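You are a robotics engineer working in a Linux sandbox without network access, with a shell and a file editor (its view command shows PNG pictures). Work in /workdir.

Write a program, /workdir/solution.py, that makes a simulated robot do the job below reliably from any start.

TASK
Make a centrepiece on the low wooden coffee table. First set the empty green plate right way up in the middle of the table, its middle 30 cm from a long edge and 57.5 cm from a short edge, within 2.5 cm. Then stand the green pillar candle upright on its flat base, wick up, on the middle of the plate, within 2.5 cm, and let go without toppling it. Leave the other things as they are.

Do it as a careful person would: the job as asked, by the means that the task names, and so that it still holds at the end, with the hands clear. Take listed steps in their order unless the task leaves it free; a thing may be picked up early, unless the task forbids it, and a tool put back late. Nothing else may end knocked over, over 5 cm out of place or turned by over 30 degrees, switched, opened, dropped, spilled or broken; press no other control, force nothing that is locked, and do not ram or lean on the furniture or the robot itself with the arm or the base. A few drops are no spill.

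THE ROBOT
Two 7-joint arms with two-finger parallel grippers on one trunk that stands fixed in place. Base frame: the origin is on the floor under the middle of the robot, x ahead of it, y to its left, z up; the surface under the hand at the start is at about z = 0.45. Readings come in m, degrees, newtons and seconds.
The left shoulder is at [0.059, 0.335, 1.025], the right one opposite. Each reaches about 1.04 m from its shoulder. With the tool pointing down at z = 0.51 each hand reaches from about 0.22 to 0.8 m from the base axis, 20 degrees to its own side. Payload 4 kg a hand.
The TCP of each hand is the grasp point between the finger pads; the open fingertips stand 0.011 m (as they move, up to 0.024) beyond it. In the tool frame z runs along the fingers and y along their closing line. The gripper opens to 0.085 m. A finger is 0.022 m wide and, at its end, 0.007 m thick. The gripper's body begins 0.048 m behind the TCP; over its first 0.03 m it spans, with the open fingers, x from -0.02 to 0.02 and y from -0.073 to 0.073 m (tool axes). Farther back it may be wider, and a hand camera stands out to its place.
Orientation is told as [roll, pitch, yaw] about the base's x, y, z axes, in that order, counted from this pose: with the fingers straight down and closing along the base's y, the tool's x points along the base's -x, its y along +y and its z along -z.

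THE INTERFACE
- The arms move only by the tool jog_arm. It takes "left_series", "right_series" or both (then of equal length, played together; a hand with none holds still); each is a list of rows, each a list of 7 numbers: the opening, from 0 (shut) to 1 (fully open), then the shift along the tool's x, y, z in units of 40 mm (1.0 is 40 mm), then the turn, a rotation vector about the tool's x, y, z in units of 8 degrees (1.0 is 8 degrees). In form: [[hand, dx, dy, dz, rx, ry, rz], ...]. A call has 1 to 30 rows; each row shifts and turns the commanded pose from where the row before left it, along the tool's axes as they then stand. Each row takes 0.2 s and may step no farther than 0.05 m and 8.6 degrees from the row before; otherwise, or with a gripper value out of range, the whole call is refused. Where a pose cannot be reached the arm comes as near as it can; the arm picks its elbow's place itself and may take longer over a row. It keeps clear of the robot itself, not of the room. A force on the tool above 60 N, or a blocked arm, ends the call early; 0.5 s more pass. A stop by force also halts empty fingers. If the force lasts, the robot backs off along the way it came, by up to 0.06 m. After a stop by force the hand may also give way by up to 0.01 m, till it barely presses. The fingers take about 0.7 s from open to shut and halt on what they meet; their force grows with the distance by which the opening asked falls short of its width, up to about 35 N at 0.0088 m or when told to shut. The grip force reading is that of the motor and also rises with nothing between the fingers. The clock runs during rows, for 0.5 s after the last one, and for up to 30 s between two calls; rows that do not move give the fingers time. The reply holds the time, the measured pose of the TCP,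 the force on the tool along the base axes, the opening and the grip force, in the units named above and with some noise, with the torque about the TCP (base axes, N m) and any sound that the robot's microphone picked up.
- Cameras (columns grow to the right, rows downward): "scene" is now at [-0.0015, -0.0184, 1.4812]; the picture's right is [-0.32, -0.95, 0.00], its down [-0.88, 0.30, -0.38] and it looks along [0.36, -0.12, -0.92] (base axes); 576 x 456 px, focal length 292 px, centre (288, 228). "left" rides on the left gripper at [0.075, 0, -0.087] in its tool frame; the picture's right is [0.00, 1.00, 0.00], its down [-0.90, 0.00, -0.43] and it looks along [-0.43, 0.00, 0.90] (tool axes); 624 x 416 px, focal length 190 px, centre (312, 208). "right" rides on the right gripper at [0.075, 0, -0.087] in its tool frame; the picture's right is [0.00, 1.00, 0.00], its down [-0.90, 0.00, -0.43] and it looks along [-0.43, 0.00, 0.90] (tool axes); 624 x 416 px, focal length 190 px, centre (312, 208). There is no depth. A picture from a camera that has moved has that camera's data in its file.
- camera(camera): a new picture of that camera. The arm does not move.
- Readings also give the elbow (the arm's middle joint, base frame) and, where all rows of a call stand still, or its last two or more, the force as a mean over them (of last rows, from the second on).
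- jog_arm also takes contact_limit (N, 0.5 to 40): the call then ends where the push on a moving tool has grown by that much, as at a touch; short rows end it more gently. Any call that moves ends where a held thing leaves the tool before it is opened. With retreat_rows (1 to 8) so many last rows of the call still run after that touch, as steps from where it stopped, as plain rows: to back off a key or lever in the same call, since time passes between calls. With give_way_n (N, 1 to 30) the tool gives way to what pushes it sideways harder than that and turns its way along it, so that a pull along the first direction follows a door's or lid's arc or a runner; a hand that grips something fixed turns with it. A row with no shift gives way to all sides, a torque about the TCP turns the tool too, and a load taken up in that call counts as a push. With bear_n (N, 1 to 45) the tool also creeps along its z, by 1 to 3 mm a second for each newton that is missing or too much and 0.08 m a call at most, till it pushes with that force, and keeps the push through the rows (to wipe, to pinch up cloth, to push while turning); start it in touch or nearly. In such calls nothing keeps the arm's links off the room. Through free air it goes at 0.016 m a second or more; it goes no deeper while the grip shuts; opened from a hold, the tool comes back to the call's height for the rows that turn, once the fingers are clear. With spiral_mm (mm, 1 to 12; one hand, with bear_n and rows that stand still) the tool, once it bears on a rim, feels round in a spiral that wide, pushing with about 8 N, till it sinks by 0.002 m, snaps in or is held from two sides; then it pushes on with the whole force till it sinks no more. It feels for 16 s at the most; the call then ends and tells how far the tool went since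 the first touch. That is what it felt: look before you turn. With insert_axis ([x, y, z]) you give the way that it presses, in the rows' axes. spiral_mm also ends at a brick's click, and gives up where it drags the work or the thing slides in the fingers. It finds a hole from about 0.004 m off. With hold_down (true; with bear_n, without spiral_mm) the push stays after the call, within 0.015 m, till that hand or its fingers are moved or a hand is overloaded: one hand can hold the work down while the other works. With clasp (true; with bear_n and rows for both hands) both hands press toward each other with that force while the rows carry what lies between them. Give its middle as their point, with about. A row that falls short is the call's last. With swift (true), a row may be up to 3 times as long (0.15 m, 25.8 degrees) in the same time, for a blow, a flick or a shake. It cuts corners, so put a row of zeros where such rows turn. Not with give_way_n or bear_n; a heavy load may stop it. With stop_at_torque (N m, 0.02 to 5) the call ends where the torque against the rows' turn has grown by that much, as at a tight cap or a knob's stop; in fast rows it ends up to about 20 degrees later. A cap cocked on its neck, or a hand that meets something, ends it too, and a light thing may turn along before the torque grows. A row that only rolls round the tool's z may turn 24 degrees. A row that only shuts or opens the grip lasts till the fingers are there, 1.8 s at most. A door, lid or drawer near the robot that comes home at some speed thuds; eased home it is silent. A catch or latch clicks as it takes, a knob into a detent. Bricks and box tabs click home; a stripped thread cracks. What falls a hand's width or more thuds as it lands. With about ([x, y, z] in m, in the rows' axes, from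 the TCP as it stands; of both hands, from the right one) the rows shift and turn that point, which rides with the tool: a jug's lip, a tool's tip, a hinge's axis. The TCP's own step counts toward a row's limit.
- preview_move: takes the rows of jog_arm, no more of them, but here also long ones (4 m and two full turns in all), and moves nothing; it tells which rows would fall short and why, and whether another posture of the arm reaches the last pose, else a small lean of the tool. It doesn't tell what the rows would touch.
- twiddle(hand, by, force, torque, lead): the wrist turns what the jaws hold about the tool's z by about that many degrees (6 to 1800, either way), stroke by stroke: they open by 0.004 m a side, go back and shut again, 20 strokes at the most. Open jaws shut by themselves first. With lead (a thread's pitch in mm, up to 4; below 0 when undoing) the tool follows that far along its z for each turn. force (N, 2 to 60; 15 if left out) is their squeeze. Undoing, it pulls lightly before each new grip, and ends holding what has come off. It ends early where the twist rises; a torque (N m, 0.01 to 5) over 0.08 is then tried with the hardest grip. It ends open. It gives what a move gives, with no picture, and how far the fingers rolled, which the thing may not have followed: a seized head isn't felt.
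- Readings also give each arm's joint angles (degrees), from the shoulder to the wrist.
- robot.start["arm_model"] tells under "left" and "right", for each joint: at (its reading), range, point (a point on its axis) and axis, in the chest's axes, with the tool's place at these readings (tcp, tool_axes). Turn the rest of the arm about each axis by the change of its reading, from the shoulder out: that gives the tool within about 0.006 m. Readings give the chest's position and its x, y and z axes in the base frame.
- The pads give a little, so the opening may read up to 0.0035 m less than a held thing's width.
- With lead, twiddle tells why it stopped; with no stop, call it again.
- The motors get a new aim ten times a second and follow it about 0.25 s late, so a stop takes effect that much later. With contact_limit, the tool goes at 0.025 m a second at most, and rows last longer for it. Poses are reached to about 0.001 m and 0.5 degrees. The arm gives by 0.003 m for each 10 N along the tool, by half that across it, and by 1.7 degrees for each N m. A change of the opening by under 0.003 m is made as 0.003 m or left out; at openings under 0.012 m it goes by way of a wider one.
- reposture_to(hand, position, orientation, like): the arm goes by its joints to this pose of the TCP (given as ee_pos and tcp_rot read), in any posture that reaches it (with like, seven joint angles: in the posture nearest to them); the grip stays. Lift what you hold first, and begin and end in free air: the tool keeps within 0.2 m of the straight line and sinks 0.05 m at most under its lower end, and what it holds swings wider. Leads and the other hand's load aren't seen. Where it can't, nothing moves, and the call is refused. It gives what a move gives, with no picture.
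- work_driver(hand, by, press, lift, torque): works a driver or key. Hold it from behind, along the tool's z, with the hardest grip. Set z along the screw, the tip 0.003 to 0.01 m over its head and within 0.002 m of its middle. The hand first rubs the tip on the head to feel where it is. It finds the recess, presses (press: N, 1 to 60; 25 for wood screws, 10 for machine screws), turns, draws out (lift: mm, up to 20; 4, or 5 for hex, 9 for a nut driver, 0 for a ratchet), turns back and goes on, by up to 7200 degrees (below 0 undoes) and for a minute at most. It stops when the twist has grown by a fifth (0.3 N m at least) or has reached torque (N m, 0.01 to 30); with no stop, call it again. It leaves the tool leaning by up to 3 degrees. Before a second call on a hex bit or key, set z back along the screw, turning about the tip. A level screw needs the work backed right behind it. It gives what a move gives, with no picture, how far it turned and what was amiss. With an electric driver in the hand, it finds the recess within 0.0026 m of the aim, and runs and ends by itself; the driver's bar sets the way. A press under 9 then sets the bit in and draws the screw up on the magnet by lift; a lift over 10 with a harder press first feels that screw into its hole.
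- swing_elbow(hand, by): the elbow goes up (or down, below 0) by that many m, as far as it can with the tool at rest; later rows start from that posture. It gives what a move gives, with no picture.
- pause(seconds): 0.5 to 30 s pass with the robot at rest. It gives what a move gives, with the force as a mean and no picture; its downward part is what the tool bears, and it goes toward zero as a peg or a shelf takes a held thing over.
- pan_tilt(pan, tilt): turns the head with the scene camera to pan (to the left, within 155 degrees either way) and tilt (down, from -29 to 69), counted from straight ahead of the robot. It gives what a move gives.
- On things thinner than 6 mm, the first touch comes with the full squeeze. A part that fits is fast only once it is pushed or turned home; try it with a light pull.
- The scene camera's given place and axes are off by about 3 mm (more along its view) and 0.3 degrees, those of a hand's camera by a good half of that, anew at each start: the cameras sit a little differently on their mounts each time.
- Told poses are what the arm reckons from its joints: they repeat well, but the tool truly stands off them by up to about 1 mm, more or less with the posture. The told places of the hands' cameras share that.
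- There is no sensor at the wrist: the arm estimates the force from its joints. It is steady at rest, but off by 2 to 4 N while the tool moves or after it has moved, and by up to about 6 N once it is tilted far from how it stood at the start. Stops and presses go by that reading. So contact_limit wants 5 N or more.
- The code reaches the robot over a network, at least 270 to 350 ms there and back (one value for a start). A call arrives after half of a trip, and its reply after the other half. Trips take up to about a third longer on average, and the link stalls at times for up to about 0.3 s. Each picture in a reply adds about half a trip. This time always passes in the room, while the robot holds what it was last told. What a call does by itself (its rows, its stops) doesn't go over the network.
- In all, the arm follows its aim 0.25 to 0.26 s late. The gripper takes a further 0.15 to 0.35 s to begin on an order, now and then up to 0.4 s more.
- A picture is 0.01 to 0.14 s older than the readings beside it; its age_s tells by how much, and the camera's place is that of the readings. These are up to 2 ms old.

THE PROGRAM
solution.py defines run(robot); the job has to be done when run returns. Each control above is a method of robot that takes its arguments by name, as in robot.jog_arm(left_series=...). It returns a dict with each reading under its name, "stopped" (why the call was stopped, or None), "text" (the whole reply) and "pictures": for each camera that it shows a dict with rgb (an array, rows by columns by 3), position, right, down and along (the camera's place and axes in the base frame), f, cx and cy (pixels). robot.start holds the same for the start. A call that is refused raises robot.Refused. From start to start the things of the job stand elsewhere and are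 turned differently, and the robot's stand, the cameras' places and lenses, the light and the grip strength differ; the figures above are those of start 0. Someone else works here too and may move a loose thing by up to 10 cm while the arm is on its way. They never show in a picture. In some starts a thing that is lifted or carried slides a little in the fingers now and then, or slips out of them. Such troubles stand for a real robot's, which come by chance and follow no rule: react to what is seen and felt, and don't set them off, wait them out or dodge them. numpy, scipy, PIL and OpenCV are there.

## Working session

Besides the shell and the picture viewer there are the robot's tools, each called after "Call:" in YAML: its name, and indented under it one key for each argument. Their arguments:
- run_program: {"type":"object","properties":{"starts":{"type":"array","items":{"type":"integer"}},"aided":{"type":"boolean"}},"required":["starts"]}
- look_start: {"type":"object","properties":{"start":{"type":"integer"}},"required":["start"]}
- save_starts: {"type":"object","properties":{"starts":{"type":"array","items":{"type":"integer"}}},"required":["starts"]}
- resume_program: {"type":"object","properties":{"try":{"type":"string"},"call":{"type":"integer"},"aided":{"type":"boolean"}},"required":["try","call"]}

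Start 0 reads:
time_s: 0.0
left_ee_pos: [0.5888, 0.2156, 0.906]
left_tcp_rot: [0.0, 0.0, 0.0]
left_contact_force: [0.0, 0.0, 0.0]
left_torque: [0.0, 0.0, 0.0]
left_finger_gap: 0.0851
left_grip_force: 0.1
left_joint angles: [-11.6, 46.4, -46.2, 77.2, 33.7, 70.3, 143.2]
left_elbow: [0.354, 0.398, 1.318]
right_ee_pos: [0.585, -0.4033, 0.9046]
right_tcp_rot: [0.1, 0.1, 0.1]
right_contact_force: [0.0, 0.0, 0.0]
right_torque: [0.0, 0.0, 0.0]
right_finger_gap: 0.0851
right_grip_force: 0.0
right_joint angles: [20.1, 44.5, 52.1, 82.3, -35.9, 70.8, -144.0]
right_elbow: [0.343, -0.235, 1.322]
chest position: [-0.0001, -0.0001, 1.0248]
chest axes: [[1.0, 0.0004, 0.0], [-0.0004, 1.0, 0.0], [0.0, 0.0, 1.0]]
head pan, tilt: [-18.7, 67.5]
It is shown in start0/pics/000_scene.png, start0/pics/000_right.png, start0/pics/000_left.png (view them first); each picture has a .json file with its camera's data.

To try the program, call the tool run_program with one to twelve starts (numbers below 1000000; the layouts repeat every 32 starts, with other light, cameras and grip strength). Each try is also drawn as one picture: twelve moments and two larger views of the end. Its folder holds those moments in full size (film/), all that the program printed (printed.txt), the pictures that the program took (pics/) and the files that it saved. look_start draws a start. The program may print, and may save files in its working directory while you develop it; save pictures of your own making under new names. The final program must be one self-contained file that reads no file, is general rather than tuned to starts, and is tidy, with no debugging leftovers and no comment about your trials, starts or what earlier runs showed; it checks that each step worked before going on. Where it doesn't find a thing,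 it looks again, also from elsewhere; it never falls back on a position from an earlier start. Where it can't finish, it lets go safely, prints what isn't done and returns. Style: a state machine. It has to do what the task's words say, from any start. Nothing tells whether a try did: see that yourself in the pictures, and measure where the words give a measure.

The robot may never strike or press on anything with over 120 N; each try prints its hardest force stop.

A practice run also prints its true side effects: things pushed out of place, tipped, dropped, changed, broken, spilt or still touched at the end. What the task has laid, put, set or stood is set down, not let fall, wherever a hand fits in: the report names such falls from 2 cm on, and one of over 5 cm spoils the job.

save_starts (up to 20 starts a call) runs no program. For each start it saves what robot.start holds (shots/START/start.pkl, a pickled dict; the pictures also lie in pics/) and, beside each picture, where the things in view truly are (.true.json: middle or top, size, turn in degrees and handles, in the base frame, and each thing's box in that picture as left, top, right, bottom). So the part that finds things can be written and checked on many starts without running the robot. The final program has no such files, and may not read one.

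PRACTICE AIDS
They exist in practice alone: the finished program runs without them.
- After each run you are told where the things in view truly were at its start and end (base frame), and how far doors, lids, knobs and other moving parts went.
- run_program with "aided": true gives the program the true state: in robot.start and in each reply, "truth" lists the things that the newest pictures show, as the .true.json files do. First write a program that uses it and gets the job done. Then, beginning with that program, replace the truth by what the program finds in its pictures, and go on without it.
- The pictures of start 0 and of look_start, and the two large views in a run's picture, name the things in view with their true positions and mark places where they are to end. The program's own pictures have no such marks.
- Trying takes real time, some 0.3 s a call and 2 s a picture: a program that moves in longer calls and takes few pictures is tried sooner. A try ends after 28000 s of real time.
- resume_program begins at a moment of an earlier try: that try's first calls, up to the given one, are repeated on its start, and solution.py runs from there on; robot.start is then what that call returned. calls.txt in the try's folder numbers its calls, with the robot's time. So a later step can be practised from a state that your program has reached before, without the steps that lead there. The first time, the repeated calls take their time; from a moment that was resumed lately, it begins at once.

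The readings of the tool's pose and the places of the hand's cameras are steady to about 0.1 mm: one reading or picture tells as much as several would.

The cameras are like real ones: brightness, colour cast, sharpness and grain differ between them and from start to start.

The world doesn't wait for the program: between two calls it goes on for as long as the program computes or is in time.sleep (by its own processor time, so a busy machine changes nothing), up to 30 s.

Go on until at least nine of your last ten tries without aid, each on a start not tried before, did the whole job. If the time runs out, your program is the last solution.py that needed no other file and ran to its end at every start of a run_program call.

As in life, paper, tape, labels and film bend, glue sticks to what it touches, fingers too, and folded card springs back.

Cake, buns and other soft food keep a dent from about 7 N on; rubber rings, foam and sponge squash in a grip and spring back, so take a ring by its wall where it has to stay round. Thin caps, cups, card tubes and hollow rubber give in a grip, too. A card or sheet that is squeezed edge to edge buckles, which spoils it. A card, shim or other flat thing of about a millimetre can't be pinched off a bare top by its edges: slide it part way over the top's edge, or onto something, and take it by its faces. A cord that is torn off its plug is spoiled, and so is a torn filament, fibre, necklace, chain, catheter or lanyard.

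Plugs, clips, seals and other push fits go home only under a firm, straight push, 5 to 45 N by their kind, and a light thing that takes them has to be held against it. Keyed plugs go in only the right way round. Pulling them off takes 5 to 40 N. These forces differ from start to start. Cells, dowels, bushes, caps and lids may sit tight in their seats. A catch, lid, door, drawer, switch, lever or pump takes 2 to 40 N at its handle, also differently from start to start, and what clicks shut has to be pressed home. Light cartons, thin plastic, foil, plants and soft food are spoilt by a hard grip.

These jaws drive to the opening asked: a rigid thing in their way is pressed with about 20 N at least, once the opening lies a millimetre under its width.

```bash
cd /workdir; ls -laR . | head -50; cat start0/pics/*.json; nproc; python3 -V
```

```text
.:
total 16
drwxr-xr-x  4 agent agent 4096 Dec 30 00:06 .
drwxr-xr-x 22 root  root  4096 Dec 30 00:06 ..
drwxr-xr-x  2 agent agent 4096 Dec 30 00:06 pics
drwxr-xr-x  3 agent agent 4096 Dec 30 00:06 start0

./pics:
total 8
drwxr-xr-x 2 agent agent 4096 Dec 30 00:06 .
drwxr-xr-x 4 agent agent 4096 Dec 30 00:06 ..

./start0:
total 12
drwxr-xr-x 3 agent agent 4096 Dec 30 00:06 .
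drwxr-xr-x 4 agent agent 4096 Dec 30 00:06 ..
drwxr-xr-x 2 agent agent 4096 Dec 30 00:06 pics

./start0/pics:
total 1136
drwxr-xr-x 2 agent agent   4096 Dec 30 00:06 .
drwxr-xr-x 3 agent agent   4096 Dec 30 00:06 ..
-rw-r--r-- 1 agent agent    195 Jan  1  1970 000_left.json
-rw-r--r-- 1 agent agent 387730 Jan  1  1970 000_left.png
-rw-r--r-- 1 agent agent    195 Jan  1  1970 000_right.json
-rw-r--r-- 1 agent agent 331018 Jan  1  1970 000_right.png
-rw-r--r-- 1 agent agent    200 Jan  1  1970 000_scene.json
-rw-r--r-- 1 agent agent 421224 Jan  1  1970 000_scene.png
{"position": [0.5131, 0.2146, 0.9932], "right": [-0.0005, 1.0, 0.0004], "down": [0.9025, 0.0002, 0.4306], "along": [0.4306, 0.0005, -0.9025], "f": 190.0, "cx": 312.0, "cy": 208.0, "age_s": 0.028}{"position": [0.509, -0.4029, 0.9918], "right": [-0.0013, 1.0, 0.0016], "down": [0.9032, 0.0005, 0.4293], "along": [0.4293, 0.0021, -0.9032], "f": 190.0, "cx": 312.0, "cy": 208.0, "age_s": 0.045}{"position": [-0.0015, -0.0184, 1.4812], "right": [-0.3195, -0.9476, 0.0], "down": [-0.8756, 0.2953, -0.3824], "along": [0.3623, -0.1222, -0.924], "f": 292.3, "cx": 288.0, "cy": 228.0, "age_s": 0.021}2
Python 3.13.15
```

View /workdir/start0/pics/000_scene.png

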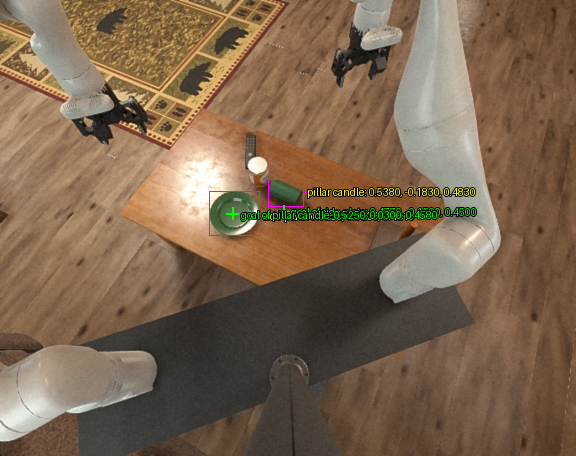

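View /workdir/start0/pics/000_right.png

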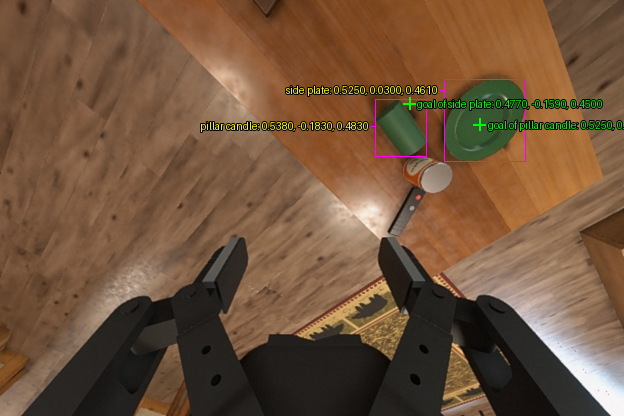

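View /workdir/start0/pics/000_left.png

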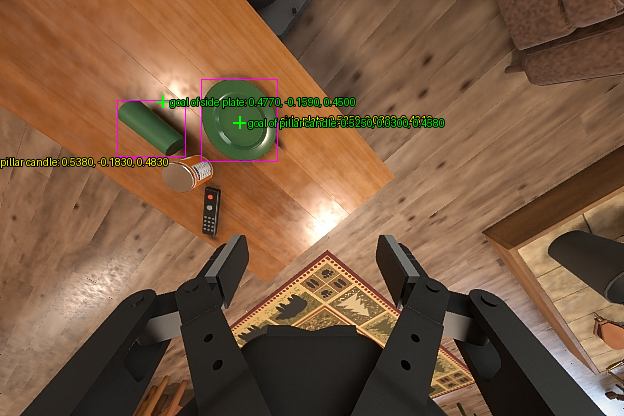

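Call:
save_starts:
  starts: [0,1,2,3,4,5,6,7,8,9,10,11,12,13,14,15]

```text
shots/0: start.pkl, pics/000_scene.true.json, pics/000_right.true.json, pics/000_left.true.json
shots/1: start.pkl, pics/000_scene.true.json, pics/000_right.true.json, pics/000_left.true.json
shots/2: start.pkl, pics/000_scene.true.json, pics/000_right.true.json, pics/000_left.true.json
shots/3: start.pkl, pics/000_scene.true.json, pics/000_right.true.json, pics/000_left.true.json
shots/4: start.pkl, pics/000_scene.true.json, pics/000_right.true.json, pics/000_left.true.json
start 5: the simulator could not run this start; take another
shots/6: start.pkl, pics/000_scene.true.json, pics/000_right.true.json, pics/000_left.true.json
shots/7: start.pkl, pics/000_scene.true.json, pics/000_right.true.json, pics/000_left.true.json
shots/8: start.pkl, pics/000_scene.true.json, pics/000_right.true.json, pics/000_left.true.json
shots/9: start.pkl, pics/000_scene.true.json, pics/000_right.true.json, pics/000_left.true.json
shots/10: start.pkl, pics/000_scene.true.json, pics/000_right.true.json, pics/000_left.true.json
shots/11: start.pkl, pics/000_scene.true.json, pics/000_right.true.json, pics/000_left.true.json
shots/12: start.pkl, pics/000_scene.true.json, pics/000_right.true.json, pics/000_left.true.json
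shots/13: start.pkl, pics/000_scene.true.json, pics/000_right.true.json, pics/000_left.true.json
shots/14: start.pkl, pics/000_scene.true.json, pics/000_right.true.json, pics/000_left.true.json
shots/15: start.pkl, pics/000_scene.true.json, pics/000_right.true.json, pics/000_left.true.json
```

```bash
cd /workdir; ls -R shots | head -40; cat shots/0/pics/*.true.json; python3 -c "
import pickle
d=pickle.load(open('shots/0/start.pkl','rb'))
for k,v in d.items():
    if k=='pictures':
        for c,p in v.items(): print(c,{a:(b if a!='rgb' else b.shape) for a,b in p.items()})
    else: print(k,repr(v))
"
```

```text
shots:
0
1
10
11
12
13
14
15
2
3
4
6
7
8
9

shots/0:
pics
start.pkl

shots/0/pics:
000_left.json
000_left.png
000_left.true.json
000_right.json
000_right.png
000_right.true.json
000_scene.json
000_scene.png
000_scene.true.json

shots/1:
pics
start.pkl

shots/1/pics:
000_left.json
000_left.png
000_left.true.json
{"time_s": 0.0, "things": [{"name": "side plate", "centre": [0.525, 0.03, 0.461], "size": [0.19, 0.19, 0.022], "yaw": -46.0, "tilt": 0, "foot_top_z": [0.45, 0.472], "box": [201, 79, 277, 161]}, {"name": "coffee table top", "top": [0.477, -0.159, 0.45], "size": [0.54, 1.09], "yaw": -45.0}, {"name": "pillar candle", "centre": [0.538, -0.183, 0.483], "size": [0.066, 0.066, 0.12], "yaw": -46.0, "tilt": 90, "foot_top_z": [0.437, 0.529], "box": [117, 100, 185, 156]}]}{"time_s": 0.0, "things": [{"name": "side plate", "centre": [0.525, 0.03, 0.461], "size": [0.19, 0.19, 0.022], "yaw": -46.0, "tilt": 0, "foot_top_z": [0.45, 0.472], "box": [444, 79, 525, 161]}, {"name": "coffee table top", "top": [0.477, -0.159, 0.45], "size": [0.54, 1.09], "yaw": -45.0}, {"name": "pillar candle", "centre": [0.538, -0.183, 0.483], "size": [0.066, 0.066, 0.12], "yaw": -46.0, "tilt":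 90, "foot_top_z": [0.437, 0.529], "box": [375, 99, 426, 156]}]}{"time_s": 0.0, "things": [{"name": "side plate", "centre": [0.525, 0.03, 0.461], "size": [0.19, 0.19, 0.022], "yaw": -46.0, "tilt": 0, "foot_top_z": [0.45, 0.472], "box": [209, 191, 259, 235]}, {"name": "coffee table top", "top": [0.477, -0.159, 0.45], "size": [0.54, 1.09], "yaw": -45.0}, {"name": "pillar candle", "centre": [0.538, -0.183, 0.483], "size": [0.066, 0.066, 0.12], "yaw": -46.0, "tilt": 90, "foot_top_z": [0.437, 0.529], "box": [268, 179, 303, 206]}]}stopped None
text 'time_s: 0.0\nleft_ee_pos: [0.5888, 0.2156, 0.906]\nleft_tcp_rot: [0.0, 0.0, 0.0]\nleft_contact_force: [0.0, 0.0, 0.0]\nleft_torque: [0.0, 0.0, 0.0]\nleft_finger_gap: 0.0851\nleft_grip_force: 0.1\nleft_joint angles: [-11.6, 46.4, -46.2, 77.2, 33.7, 70.3, 143.2]\nleft_elbow: [0.354, 0.398, 1.318]\nright_ee_pos: [0.585, -0.4033, 0.9046]\nright_tcp_rot: [0.1, 0.1, 0.1]\nright_contact_force: [0.0, 0.0, 0.0]\nright_torque: [0.0, 0.0, 0.0]\nright_finger_gap: 0.0851\nright_grip_force: 0.0\nright_joint angles: [20.1, 44.5, 52.1, 82.3, -35.9, 70.8, -144.0]\nright_elbow: [0.343, -0.235, 1.322]\nchest position: [-0.0001, -0.0001, 1.0248]\nchest axes: [[1.0, 0.0004, 0.0], [-0.0004, 1.0, 0.0], [0.0, 0.0, 1.0]]\nhead pan, tilt: [-18.7, 67.5]'
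time_s 0.0
left_ee_pos [0.5888, 0.2156, 0.906]
left_tcp_rot [0.0, 0.0, 0.0]
left_contact_force [0.0, 0.0, 0.0]
left_torque [0.0, 0.0, 0.0]
left_finger_gap 0.0851
left_grip_force 0.1
left_joint angles [-11.6, 46.4, -46.2, 77.2, 33.7, 70.3, 143.2]
left_elbow [0.354, 0.398, 1.318]
right_ee_pos [0.585, -0.4033, 0.9046]
right_tcp_rot [0.1, 0.1, 0.1]
right_contact_force [0.0, 0.0, 0.0]
right_torque [0.0, 0.0, 0.0]
right_finger_gap 0.0851
right_grip_force 0.0
right_joint angles [20.1, 44.5, 52.1, 82.3, -35.9, 70.8, -144.0]
right_elbow [0.343, -0.235, 1.322]
chest position [-0.0001, -0.0001, 1.0248]
chest axes [[1.0, 0.0004, 0.0], [-0.0004, 1.0, 0.0], [0.0, 0.0, 1.0]]
head pan, tilt [-18.7, 67.5]
scene {'position': array([-0.0015, -0.0184,  1.4812]), 'right': array([-0.3195, -0.9476,  0.    ]), 'down': array([-0.8756,  0.2953, -0.3824]), 'along': array([ 0.3623, -0.1222, -0.924 ]), 'f': 292.3, 'cx': 288.0, 'cy': 228.0, 'age_s': 0.021, 'rgb': (456, 576, 3)}
right {'position': array([ 0.509 , -0.4029,  0.9918]), 'right': array([-0.0013,  1.    ,  0.0016]), 'down': array([9.032e-01, 5.000e-04, 4.293e-01]), 'along': array([ 0.4293,  0.0021, -0.9032]), 'f': 190.0, 'cx': 312.0, 'cy': 208.0, 'age_s': 0.045, 'rgb': (416, 624, 3)}
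left {'position': array([0.5131, 0.2146, 0.9932]), 'right': array([-5.e-04,  1.e+00,  4.e-04]), 'down': array([9.025e-01, 2.000e-04, 4.306e-01]), 'along': array([ 4.306e-01,  5.000e-04, -9.025e-01]), 'f': 190.0, 'cx': 312.0, 'cy': 208.0, 'age_s': 0.028, 'rgb': (416, 624, 3)}
arm_model {'left': {'at': [-11.55, 46.45, -46.18, 77.21, 33.74, 70.34, 143.18], 'range': [[-175.0, 175.0], [-126.0, 126.0], [-175.0, 175.0], [2.0, 145.0], [-175.0, 175.0], [-117.0, 117.0], [-175.0, 175.0]], 'point': [[0.06, 0.33, -0.1284], [0.0589, 0.3353, 0.0], [0.207, 0.372, 0.145], [0.3542, 0.3976, 0.2933], [0.5091, 0.2751, 0.2264], [0.5889, 0.2152, 0.1907], [0.5887, 0.2151, 0.0232]], 'axis': [[0.0, 0.0, -1.0], [-0.2003, 0.9797, 0.0], [0.71, 0.1451, 0.689], [0.3484, 0.778, -0.5229], [0.7539, -0.564, -0.3369], [0.5991, 0.8007, 0.0], [-0.0003, 0.0003, -1.0]], 'slides': [False, False, False, False, False, False, False], 'tcp': [0.5887, 0.2152, -0.1188], 'tool_axes': [[-1.0, -0.0002, 0.0003], [-0.0002, 1.0, 0.0003], [-0.0003, 0.0003, -1.0]]}, 'right': {'at': [20.05, 44.46, 52.13, 82.3, -35.86, 70.83, -144.02], 'range': [[-175.0, 175.0], [-126.0, 126.0], [-175.0, 175.0], [2.0, 145.0], [-175.0, 175.0], [-117.0, 117.0], [-175.0, 175.0]], 'point': [[0.06, -0.33, -0.1284], [0.0618, -0.335, 0.0], [0.2024, -0.2905, 0.1502], [0.3429, -0.2351, 0.2968], [0.5042, -0.3456, 0.2244], [0.5853, -0.4041, 0.1894], [0.5851, -0.4038, 0.0219]], 'axis': [[0.0, 0.0, 1.0], [-0.3429, 0.9394, 0.0], [-0.6579, -0.2401, -0.7138], [0.3188, 0.7699, -0.5529], [-0.7642, 0.5538, 0.3305], [0.5868, 0.8097, 0.0001], [0.0017, -0.0014, 1.0]], 'slides': [False, False, False, False, False, False, False], 'tcp': [0.5848, -0.4036, -0.1201], 'tool_axes': [[-1.0, -0.0008, 0.0017], [-0.0008, 1.0, 0.0014], [-0.0017, 0.0014, -1.0]]}}
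```

Call:
save_starts:
  starts: [16,17,18,19,20,21,22,23,24,25,26,27,28,29,30,31]

```text
shots/16: start.pkl, pics/000_scene.true.json, pics/000_right.true.json, pics/000_left.true.json
shots/17: start.pkl, pics/000_scene.true.json, pics/000_right.true.json, pics/000_left.true.json
shots/18: start.pkl, pics/000_scene.true.json, pics/000_right.true.json, pics/000_left.true.json
shots/19: start.pkl, pics/000_scene.true.json, pics/000_right.true.json, pics/000_left.true.json
shots/20: start.pkl, pics/000_scene.true.json, pics/000_right.true.json, pics/000_left.true.json
shots/21: start.pkl, pics/000_scene.true.json, pics/000_right.true.json, pics/000_left.true.json
shots/22: start.pkl, pics/000_scene.true.json, pics/000_right.true.json, pics/000_left.true.json
start 23: the simulator could not run this start; take another
shots/24: start.pkl, pics/000_scene.true.json, pics/000_right.true.json, pics/000_left.true.json
shots/25: start.pkl, pics/000_scene.true.json, pics/000_right.true.json, pics/000_left.true.json
shots/26: start.pkl, pics/000_scene.true.json, pics/000_right.true.json, pics/000_left.true.json
shots/27: start.pkl, pics/000_scene.true.json, pics/000_right.true.json, pics/000_left.true.json
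shots/28: start.pkl, pics/000_scene.true.json, pics/000_right.true.json, pics/000_left.true.json
shots/29: start.pkl, pics/000_scene.true.json, pics/000_right.true.json, pics/000_left.true.json
shots/30: start.pkl, pics/000_scene.true.json, pics/000_right.true.json, pics/000_left.true.json
start 31: the simulator could not run this start; take another
```

```bash
cd /workdir; cat > summ.py <<'E'
import pickle,json,glob,os
for s in sorted(int(x) for x in os.listdir('shots')):
    d=pickle.load(open(f'shots/{s}/start.pkl','rb'))
    th={}
    for f in glob.glob(f'shots/{s}/pics/*.true.json'):
        for t in json.load(open(f))['things']: th[t['name']]=t
    print(s,'L',d['left_ee_pos'],'R',d['right_ee_pos'],d['head pan, tilt'],d['chest position'])
    for n,t in sorted(th.items()): print('    ',n,t.get('centre',t.get('top')),t['size'],t['yaw'],t.get('tilt'))
E
python3 summ.py
```

```text
0 L [0.5888, 0.2156, 0.906] R [0.585, -0.4033, 0.9046] [-18.7, 67.5] [-0.0001, -0.0001, 1.0248]
     coffee table top [0.477, -0.159, 0.45] [0.54, 1.09] -45.0 None
     pillar candle [0.538, -0.183, 0.483] [0.066, 0.066, 0.12] -46.0 90
     side plate [0.525, 0.03, 0.461] [0.19, 0.19, 0.022] -46.0 0
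1 L [0.4588, 0.0308, 0.906] R [0.5708, -0.4897, 0.923] [-19.0, 66.6] [0.0001, -0.0001, 1.0246]
     coffee table top [0.548, -0.159, 0.45] [0.54, 1.09] -45.0 NoneTraceback (most recent call last):
  File "/workdir/summ.py", line 8, in <module>
    for n,t in sorted(th.items()): print('    ',n,t.get('centre',t.get('top')),t['size'],t['yaw'],t.get('tilt'))
                                                                               ~^^^^^^^^
KeyError: 'size'
```

```bash
cd /workdir; cat shots/1/pics/*.true.json; cat > summ.py <<'E'
import pickle,json,glob,os
for s in sorted(int(x) for x in os.listdir('shots')):
    d=pickle.load(open(f'shots/{s}/start.pkl','rb'))
    th={}
    for f in glob.glob(f'shots/{s}/pics/*.true.json'):
        for t in json.load(open(f))['things']:
            if 'size' in t or t['name'] not in th: th[t['name']]=t
    print(s,'L',d['left_ee_pos'],'R',d['right_ee_pos'],d['head pan, tilt'])
    for n,t in sorted(th.items()): print('    ',n,t.get('centre',t.get('top')),t.get('size'),t.get('yaw'),t.get('tilt'))
E
python3 summ.py
```

```text
{"time_s": 0.0, "things": [{"name": "side plate", "centre": [0.59, -0.224, 0.461], "size": [0.19, 0.19, 0.022], "yaw": -44.0, "tilt": 0, "foot_top_z": [0.45, 0.472], "box": [193, 162, 259, 222]}, {"name": "coffee table top", "top": [0.548, -0.159, 0.45], "size": [0.54, 1.09], "yaw": -45.0}, {"name": "pillar candle", "centre": [0.616, -0.191, 0.496], "size": [0.066, 0.066, 0.12], "yaw": -46.0, "tilt": 99, "foot_top_z": [0.447, 0.545], "box": [210, 184, 259, 229]}, {"name": "lever nutcracker lever", "centre": [0.247, -0.431, 0.62], "handles": [[0.257, -0.44, 0.704]], "moves": "turns", "axis": [0.71, 0.71, 0.0], "pivot": [0.23, -0.414, 0.501], "now": 0.0, "shut_open": [0.0, 75.0], "box": [0, 11, 96, 41]}]}{"time_s":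 0.0, "things": [{"name": "side plate", "centre": [0.59, -0.224, 0.461], "size": [0.19, 0.19, 0.022], "yaw": -44.0, "tilt": 0, "foot_top_z": [0.45, 0.472], "box": [372, 119, 442, 188]}, {"name": "coffee table top", "top": [0.548, -0.159, 0.45], "size": [0.54, 1.09], "yaw": -45.0}, {"name": "pillar candle", "centre": [0.616, -0.191, 0.496], "size": [0.066, 0.066, 0.12], "yaw": -46.0, "tilt": 99, "foot_top_z": [0.447, 0.545], "box": [396, 143, 446, 191]}, {"name": "lever nutcracker lever", "centre": [0.247, -0.431, 0.62], "handles": [[0.257, -0.44, 0.704]], "moves": "turns", "axis": [0.71, 0.71, 0.0], "pivot": [0.23, -0.414, 0.501], "now": 0.0, "shut_open": [0.0, 75.0]}]}{"time_s": 0.0, "things": [{"name": "side plate", "centre": [0.59, -0.224, 0.461], "size": [0.19, 0.19, 0.022], "yaw": -44.0, "tilt": 0, "foot_top_z": [0.45, 0.472], "box": [267, 174, 309, 211]}, {"name": "coffee table top", "top": [0.548, -0.159, 0.45], "size": [0.54, 1.09], "yaw": -45.0}, {"name": "pillar candle", "centre": [0.616, -0.191, 0.496], "size": [0.066, 0.066, 0.12], "yaw": -46.0, "tilt": 99, "foot_top_z": [0.447, 0.545], "box": [264, 173, 295, 198]}, {"name": "lever nutcracker lever", "centre": [0.247, -0.431, 0.62], "handles": [[0.257, -0.44, 0.704]], "moves": "turns", "axis": [0.71, 0.71, 0.0], "pivot": [0.23, -0.414, 0.501], "now": 0.0, "shut_open": [0.0, 75.0], "box": [360, 208, 392, 251]}]}0 L [0.5888, 0.2156, 0.906] R [0.585, -0.4033, 0.9046] [-18.7, 67.5]
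     coffee table top [0.477, -0.159, 0.45] [0.54, 1.09] -45.0 None
     pillar candle [0.538, -0.183, 0.483] [0.066, 0.066, 0.12] -46.0 90
     side plate [0.525, 0.03, 0.461] [0.19, 0.19, 0.022] -46.0 0
1 L [0.4588, 0.0308, 0.906] R [0.5708, -0.4897, 0.923] [-19.0, 66.6]
     coffee table top [0.548, -0.159, 0.45] [0.54, 1.09] -45.0 None
     lever nutcracker lever [0.247, -0.431, 0.62] None None None
     pillar candle [0.616, -0.191, 0.496] [0.066, 0.066, 0.12] -46.0 99
     side plate [0.59, -0.224, 0.461] [0.19, 0.19, 0.022] -44.0 0
2 L [0.5179, 0.1662, 1.0008] R [0.4819, -0.2524, 1.0009] [-26.0, 68.8]
     coffee table top [0.548, -0.159, 0.45] [0.54, 1.09] -45.0 None
     pillar candle [0.758, -0.033, 0.483] [0.066, 0.066, 0.12] -46.0 90
     side plate [0.562, -0.032, 0.461] [0.19, 0.19, 0.022] 123.0 0
3 L [0.5271, 0.1336, 0.9441] R [0.5391, -0.3206, 0.9622] [-24.3, 68.8]
     coffee table top [0.513, -0.124, 0.45] [0.54, 1.09] -45.0 None
     pillar candle [0.605, -0.111, 0.483] [0.066, 0.066, 0.12] -46.0 90
     side plate [0.378, -0.032, 0.461] [0.19, 0.19, 0.022] 92.0 0
4 L [0.5778, 0.2944, 0.9379] R [0.5563, -0.2296, 0.9434] [-16.8, 63.3]
     coffee table top [0.583, -0.124, 0.45] [0.54, 1.09] -45.0 None
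     pillar candle [0.675, -0.111, 0.483] [0.066, 0.066, 0.12] -46.0 90
     side plate [0.604, 0.079, 0.461] [0.19, 0.19, 0.022] 129.0 0
6 L [0.5909, 0.2098, 0.8944] R [0.5915, -0.3477, 0.9013] [-21.6, 67.3]
     coffee table top [0.513, -0.124, 0.45] [0.54, 1.09] -45.0 None
     pillar candle [0.73, -0.028, 0.482] [0.066, 0.066, 0.12] -38.0 90
     side plate [0.658, -0.048, 0.495] [0.19, 0.19, 0.022] 93.0 158
7 L [0.5671, 0.2677, 0.9562] R [0.5179, -0.1642, 1.0014] [-8.0, 62.8]
     coffee table top [0.7, -0.175, 0.45] [0.54, 1.09] 0.0 None
     pillar candle [0.76, 0.089, 0.483] [0.066, 0.066, 0.12] -1.0 90
     side plate [0.554, 0.11, 0.461] [0.19, 0.19, 0.022] 156.0 0
8 L [0.5687, 0.2638, 0.8959] R [0.5842, -0.2297, 0.9178] [-19.3, 65.0]
     coffee table top [0.513, -0.124, 0.45] [0.54, 1.09] -45.0 None
     pillar candle [0.659, -0.061, 0.483] [0.066, 0.066, 0.12] -46.0 90
     side plate [0.697, 0.191, 0.461] [0.19, 0.19, 0.022] -66.0 0
9 L [0.5576, 0.2874, 0.9786] R [0.5902, -0.232, 0.9516] [-20.0, 68.8]
     coffee table top [0.513, -0.124, 0.45] [0.54, 1.09] -45.0 None
     pillar candle [0.785, -0.005, 0.483] [0.066, 0.066, 0.12] -23.0 90
     side plate [0.64, 0.025, 0.461] [0.19, 0.19, 0.022] -27.0 0
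10 L [0.6041, 0.4486, 0.9081] R [0.5279, -0.1301, 0.8979] [-20.0, 68.5]
     coffee table top [0.513, -0.124, 0.45] [0.54, 1.09] -45.0 None
     pillar candle [0.729, 0.009, 0.483] [0.066, 0.066, 0.12] -46.0 90
     side plate [0.718, 0.241, 0.461] [0.19, 0.19, 0.022] 111.0 0
11 L [0.5885, 0.2517, 0.9392] R [0.5654, -0.271, 0.9652] [-11.3, 60.6]
     coffee table top [0.775, 0.1, 0.45] [0.54, 1.09] 90.0 None
     pillar candle [0.577, 0.065, 0.483] [0.066, 0.066, 0.12] 89.0 90
     side plate [0.726, -0.091, 0.461] [0.19, 0.19, 0.022] 73.0 0
12 L [0.5302, 0.1192, 0.9465] R [0.5085, -0.3672, 0.9885] [-22.9, 67.3]
     coffee table top [0.513, -0.124, 0.45] [0.54, 1.09] -45.0 None
     pillar candle [0.612, -0.126, 0.497] [0.066, 0.066, 0.12] -49.0 100
     side plate [0.572, -0.154, 0.461] [0.19, 0.19, 0.022] -170.0 0
13 L [0.5109, 0.1853, 1.0009] R [0.5454, -0.3089, 0.9277] [-20.0, 68.8]
     coffee table top [0.477, -0.159, 0.45] [0.54, 1.09] -45.0 None
     pillar candle [0.601, -0.003, 0.483] [0.066, 0.066, 0.12] -46.0 90
     side plate [0.41, 0.004, 0.461] [0.19, 0.19, 0.022] 143.0 0
14 L [0.4771, 0.2603, 1.0003] R [0.5673, -0.1619, 0.9287] [-23.1, 68.7]
     coffee table top [0.513, -0.194, 0.45] [0.54, 1.09] -45.0 None
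     pillar candle [0.725, -0.066, 0.483] [0.066, 0.066, 0.12] -46.0 90
     side plate [0.723, 0.217, 0.461] [0.19, 0.19, 0.022] -112.0 0
15 L [0.5488, 0.2374, 0.922] R [0.5688, -0.2645, 0.9481] [-2.7, 51.7]
     coffee table top [0.65, -0.125, 0.45] [0.54, 1.09] 0.0 None
     lever nutcracker lever [0.629, -0.53, 0.62] None None None
     pillar candle [0.71, 0.015, 0.483] [0.066, 0.066, 0.12] -1.0 90
     side plate [0.498, 0.067, 0.461] [0.19, 0.19, 0.022] 42.0 0
16 L [0.5812, 0.2349, 0.9297] R [0.5007, -0.2116, 0.9905] [-29.2, 68.8]
     coffee table top [0.513, -0.194, 0.45] [0.54, 1.09] -45.0 None
     pillar candle [0.761, -0.025, 0.483] [0.066, 0.066, 0.12] -46.0 90
     side plate [0.595, 0.089, 0.461] [0.19, 0.19, 0.022] -91.0 0
17 L [0.5235, 0.1451, 1.0009] R [0.6002, -0.4541, 0.898] [-23.0, 59.7]
     coffee table top [0.513, -0.124, 0.45] [0.54, 1.09] -45.0 None
     pillar candle [0.649, -0.071, 0.483] [0.066, 0.066, 0.12] -46.0 90
     side plate [0.371, -0.082, 0.461] [0.19, 0.19, 0.022] -87.0 0
18 L [0.497, 0.2198, 0.9791] R [0.5867, -0.2205, 0.9085] [-11.9, 63.8]
     coffee table top [0.548, -0.159, 0.45] [0.54, 1.09] -45.0 None
     pillar candle [0.635, -0.156, 0.483] [0.066, 0.066, 0.12] -46.0 90
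     side plate [0.578, 0.1, 0.461] [0.19, 0.19, 0.022] -56.0 0
19 L [0.5015, 0.2104, 0.9708] R [0.5375, -0.322, 0.9585] [-22.4, 68.8]
     coffee table top [0.477, -0.159, 0.45] [0.54, 1.09] -45.0 None
     pillar candle [0.637, -0.083, 0.483] [0.066, 0.066, 0.12] -46.0 90
     side plate [0.455, 0.038, 0.461] [0.19, 0.19, 0.022] -149.0 0
20 L [0.5182, 0.1635, 0.9826] R [0.5257, -0.3418, 0.9734] [-10.4, 68.8]
     coffee table top [0.477, -0.159, 0.45] [0.54, 1.09] -45.0 None
     pillar candle [0.533, -0.187, 0.483] [0.066, 0.066, 0.12] -46.0 90
     side plate [0.433, -0.034, 0.461] [0.19, 0.19, 0.022] -45.0 0
21 L [0.5152, 0.174, 1.0002] R [0.5752, -0.2496, 0.894] [19.1, 67.0]
     coffee table top [0.825, 0.05, 0.45] [0.54, 1.09] 90.0 None
     pillar candle [0.698, 0.11, 0.483] [0.066, 0.066, 0.12] 89.0 90
     side plate [0.707, -0.101, 0.461] [0.19, 0.19, 0.022] 108.0 0
22 L [0.6029, 0.3684, 0.9049] R [0.5223, -0.15, 0.9951] [-14.0, 68.8]
     coffee table top [0.513, -0.124, 0.45] [0.54, 1.09] -45.0 None
     pillar candle [0.655, -0.066, 0.483] [0.066, 0.066, 0.12] -46.0 90
     side plate [0.639, 0.182, 0.461] [0.19, 0.19, 0.022] -6.0 0
24 L [0.5709, 0.2603, 0.9059] R [0.5293, -0.1235, 0.9319] [-16.5, 63.4]
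     coffee table top [0.548, -0.159, 0.45] [0.54, 1.09] -45.0 None
     pillar candle [0.754, -0.033, 0.483] [0.066, 0.066, 0.12] -46.0 90
     side plate [0.769, 0.201, 0.461] [0.19, 0.19, 0.022] -115.0 0
25 L [0.5463, 0.2517, 0.9891] R [0.5375, -0.2363, 0.9882] [-19.4, 68.8]
     coffee table top [0.513, -0.124, 0.45] [0.54, 1.09] -45.0 None
     pillar candle [0.771, 0.05, 0.483] [0.066, 0.066, 0.12] -46.0 90
     side plate [0.582, 0.049, 0.461] [0.19, 0.19, 0.022] 5.0 0
26 L [0.5041, 0.203, 0.9936] R [0.5035, -0.2041, 1.0] [-21.1, 59.8]
     coffee table top [0.548, -0.159, 0.45] [0.54, 1.09] -45.0 None
     pillar candle [0.701, -0.081, 0.483] [0.066, 0.066, 0.12] -46.0 90
     side plate [0.609, 0.096, 0.461] [0.19, 0.19, 0.022] -175.0 0
27 L [0.5429, 0.3132, 1.0001] R [0.5063, -0.1962, 0.9625] [-5.5, 67.0]
     coffee table top [0.513, -0.124, 0.45] [0.54, 1.09] -45.0 None
     pillar candle [0.625, 0.044, 0.483] [0.066, 0.066, 0.12] -46.0 90
     side plate [0.483, 0.074, 0.461] [0.19, 0.19, 0.022] -13.0 0
28 L [0.5621, 0.1959, 0.911] R [0.572, -0.3015, 0.9081] [-16.1, 67.4]
     coffee table top [0.513, -0.124, 0.45] [0.54, 1.09] -45.0 None
     pillar candle [0.722, -0.053, 0.483] [0.066, 0.066, 0.12] -46.0 90
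     side plate [0.458, -0.033, 0.461] [0.19, 0.19, 0.022] 84.0 0
29 L [0.4575, 0.0473, 0.9684] R [0.5456, -0.4621, 0.9265] [-25.3, 67.6]
     coffee table top [0.477, -0.159, 0.45] [0.54, 1.09] -45.0 None
     pillar candle [0.596, -0.14, 0.498] [0.066, 0.066, 0.12] -48.0 101
     side plate [0.557, -0.181, 0.461] [0.19, 0.19, 0.022] 96.0 0
30 L [0.5461, 0.3075, 0.9233] R [0.5785, -0.2438, 0.9283] [-20.6, 64.1]
     coffee table top [0.513, -0.124, 0.45] [0.54, 1.09] -45.0 None
     pillar candle [0.752, 0.032, 0.483] [0.066, 0.066, 0.12] -46.0 90
     side plate [0.627, 0.137, 0.461] [0.19, 0.19, 0.022] -32.0 0
```

```bash
cd /workdir; mkdir -p v; cat > mos.py <<'E'
import pickle,sys,numpy as np,cv2,os
ss=sorted(int(x) for x in os.listdir('shots'))
for k in range(0,len(ss),4):
    rows=[]
    for s in ss[k:k+4]:
        d=pickle.load(open(f'shots/{s}/start.pkl','rb'))['pictures']
        ims=[cv2.copyMakeBorder(d[c]['rgb'],0,456-d[c]['rgb'].shape[0],0,0,0) for c in('scene','left','right')]
        r=np.hstack(ims).copy(); cv2.putText(r,str(s),(5,30),0,1,(255,255,0),2); rows.append(r)
    cv2.imwrite(f'v/m{k//4}.png',np.vstack(rows)[...,::-1])
E
python3 mos.py; ls v
```

```text
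m0.png
m1.png
m2.png
m3.png
m4.png
m5.png
m6.png
m7.png
```

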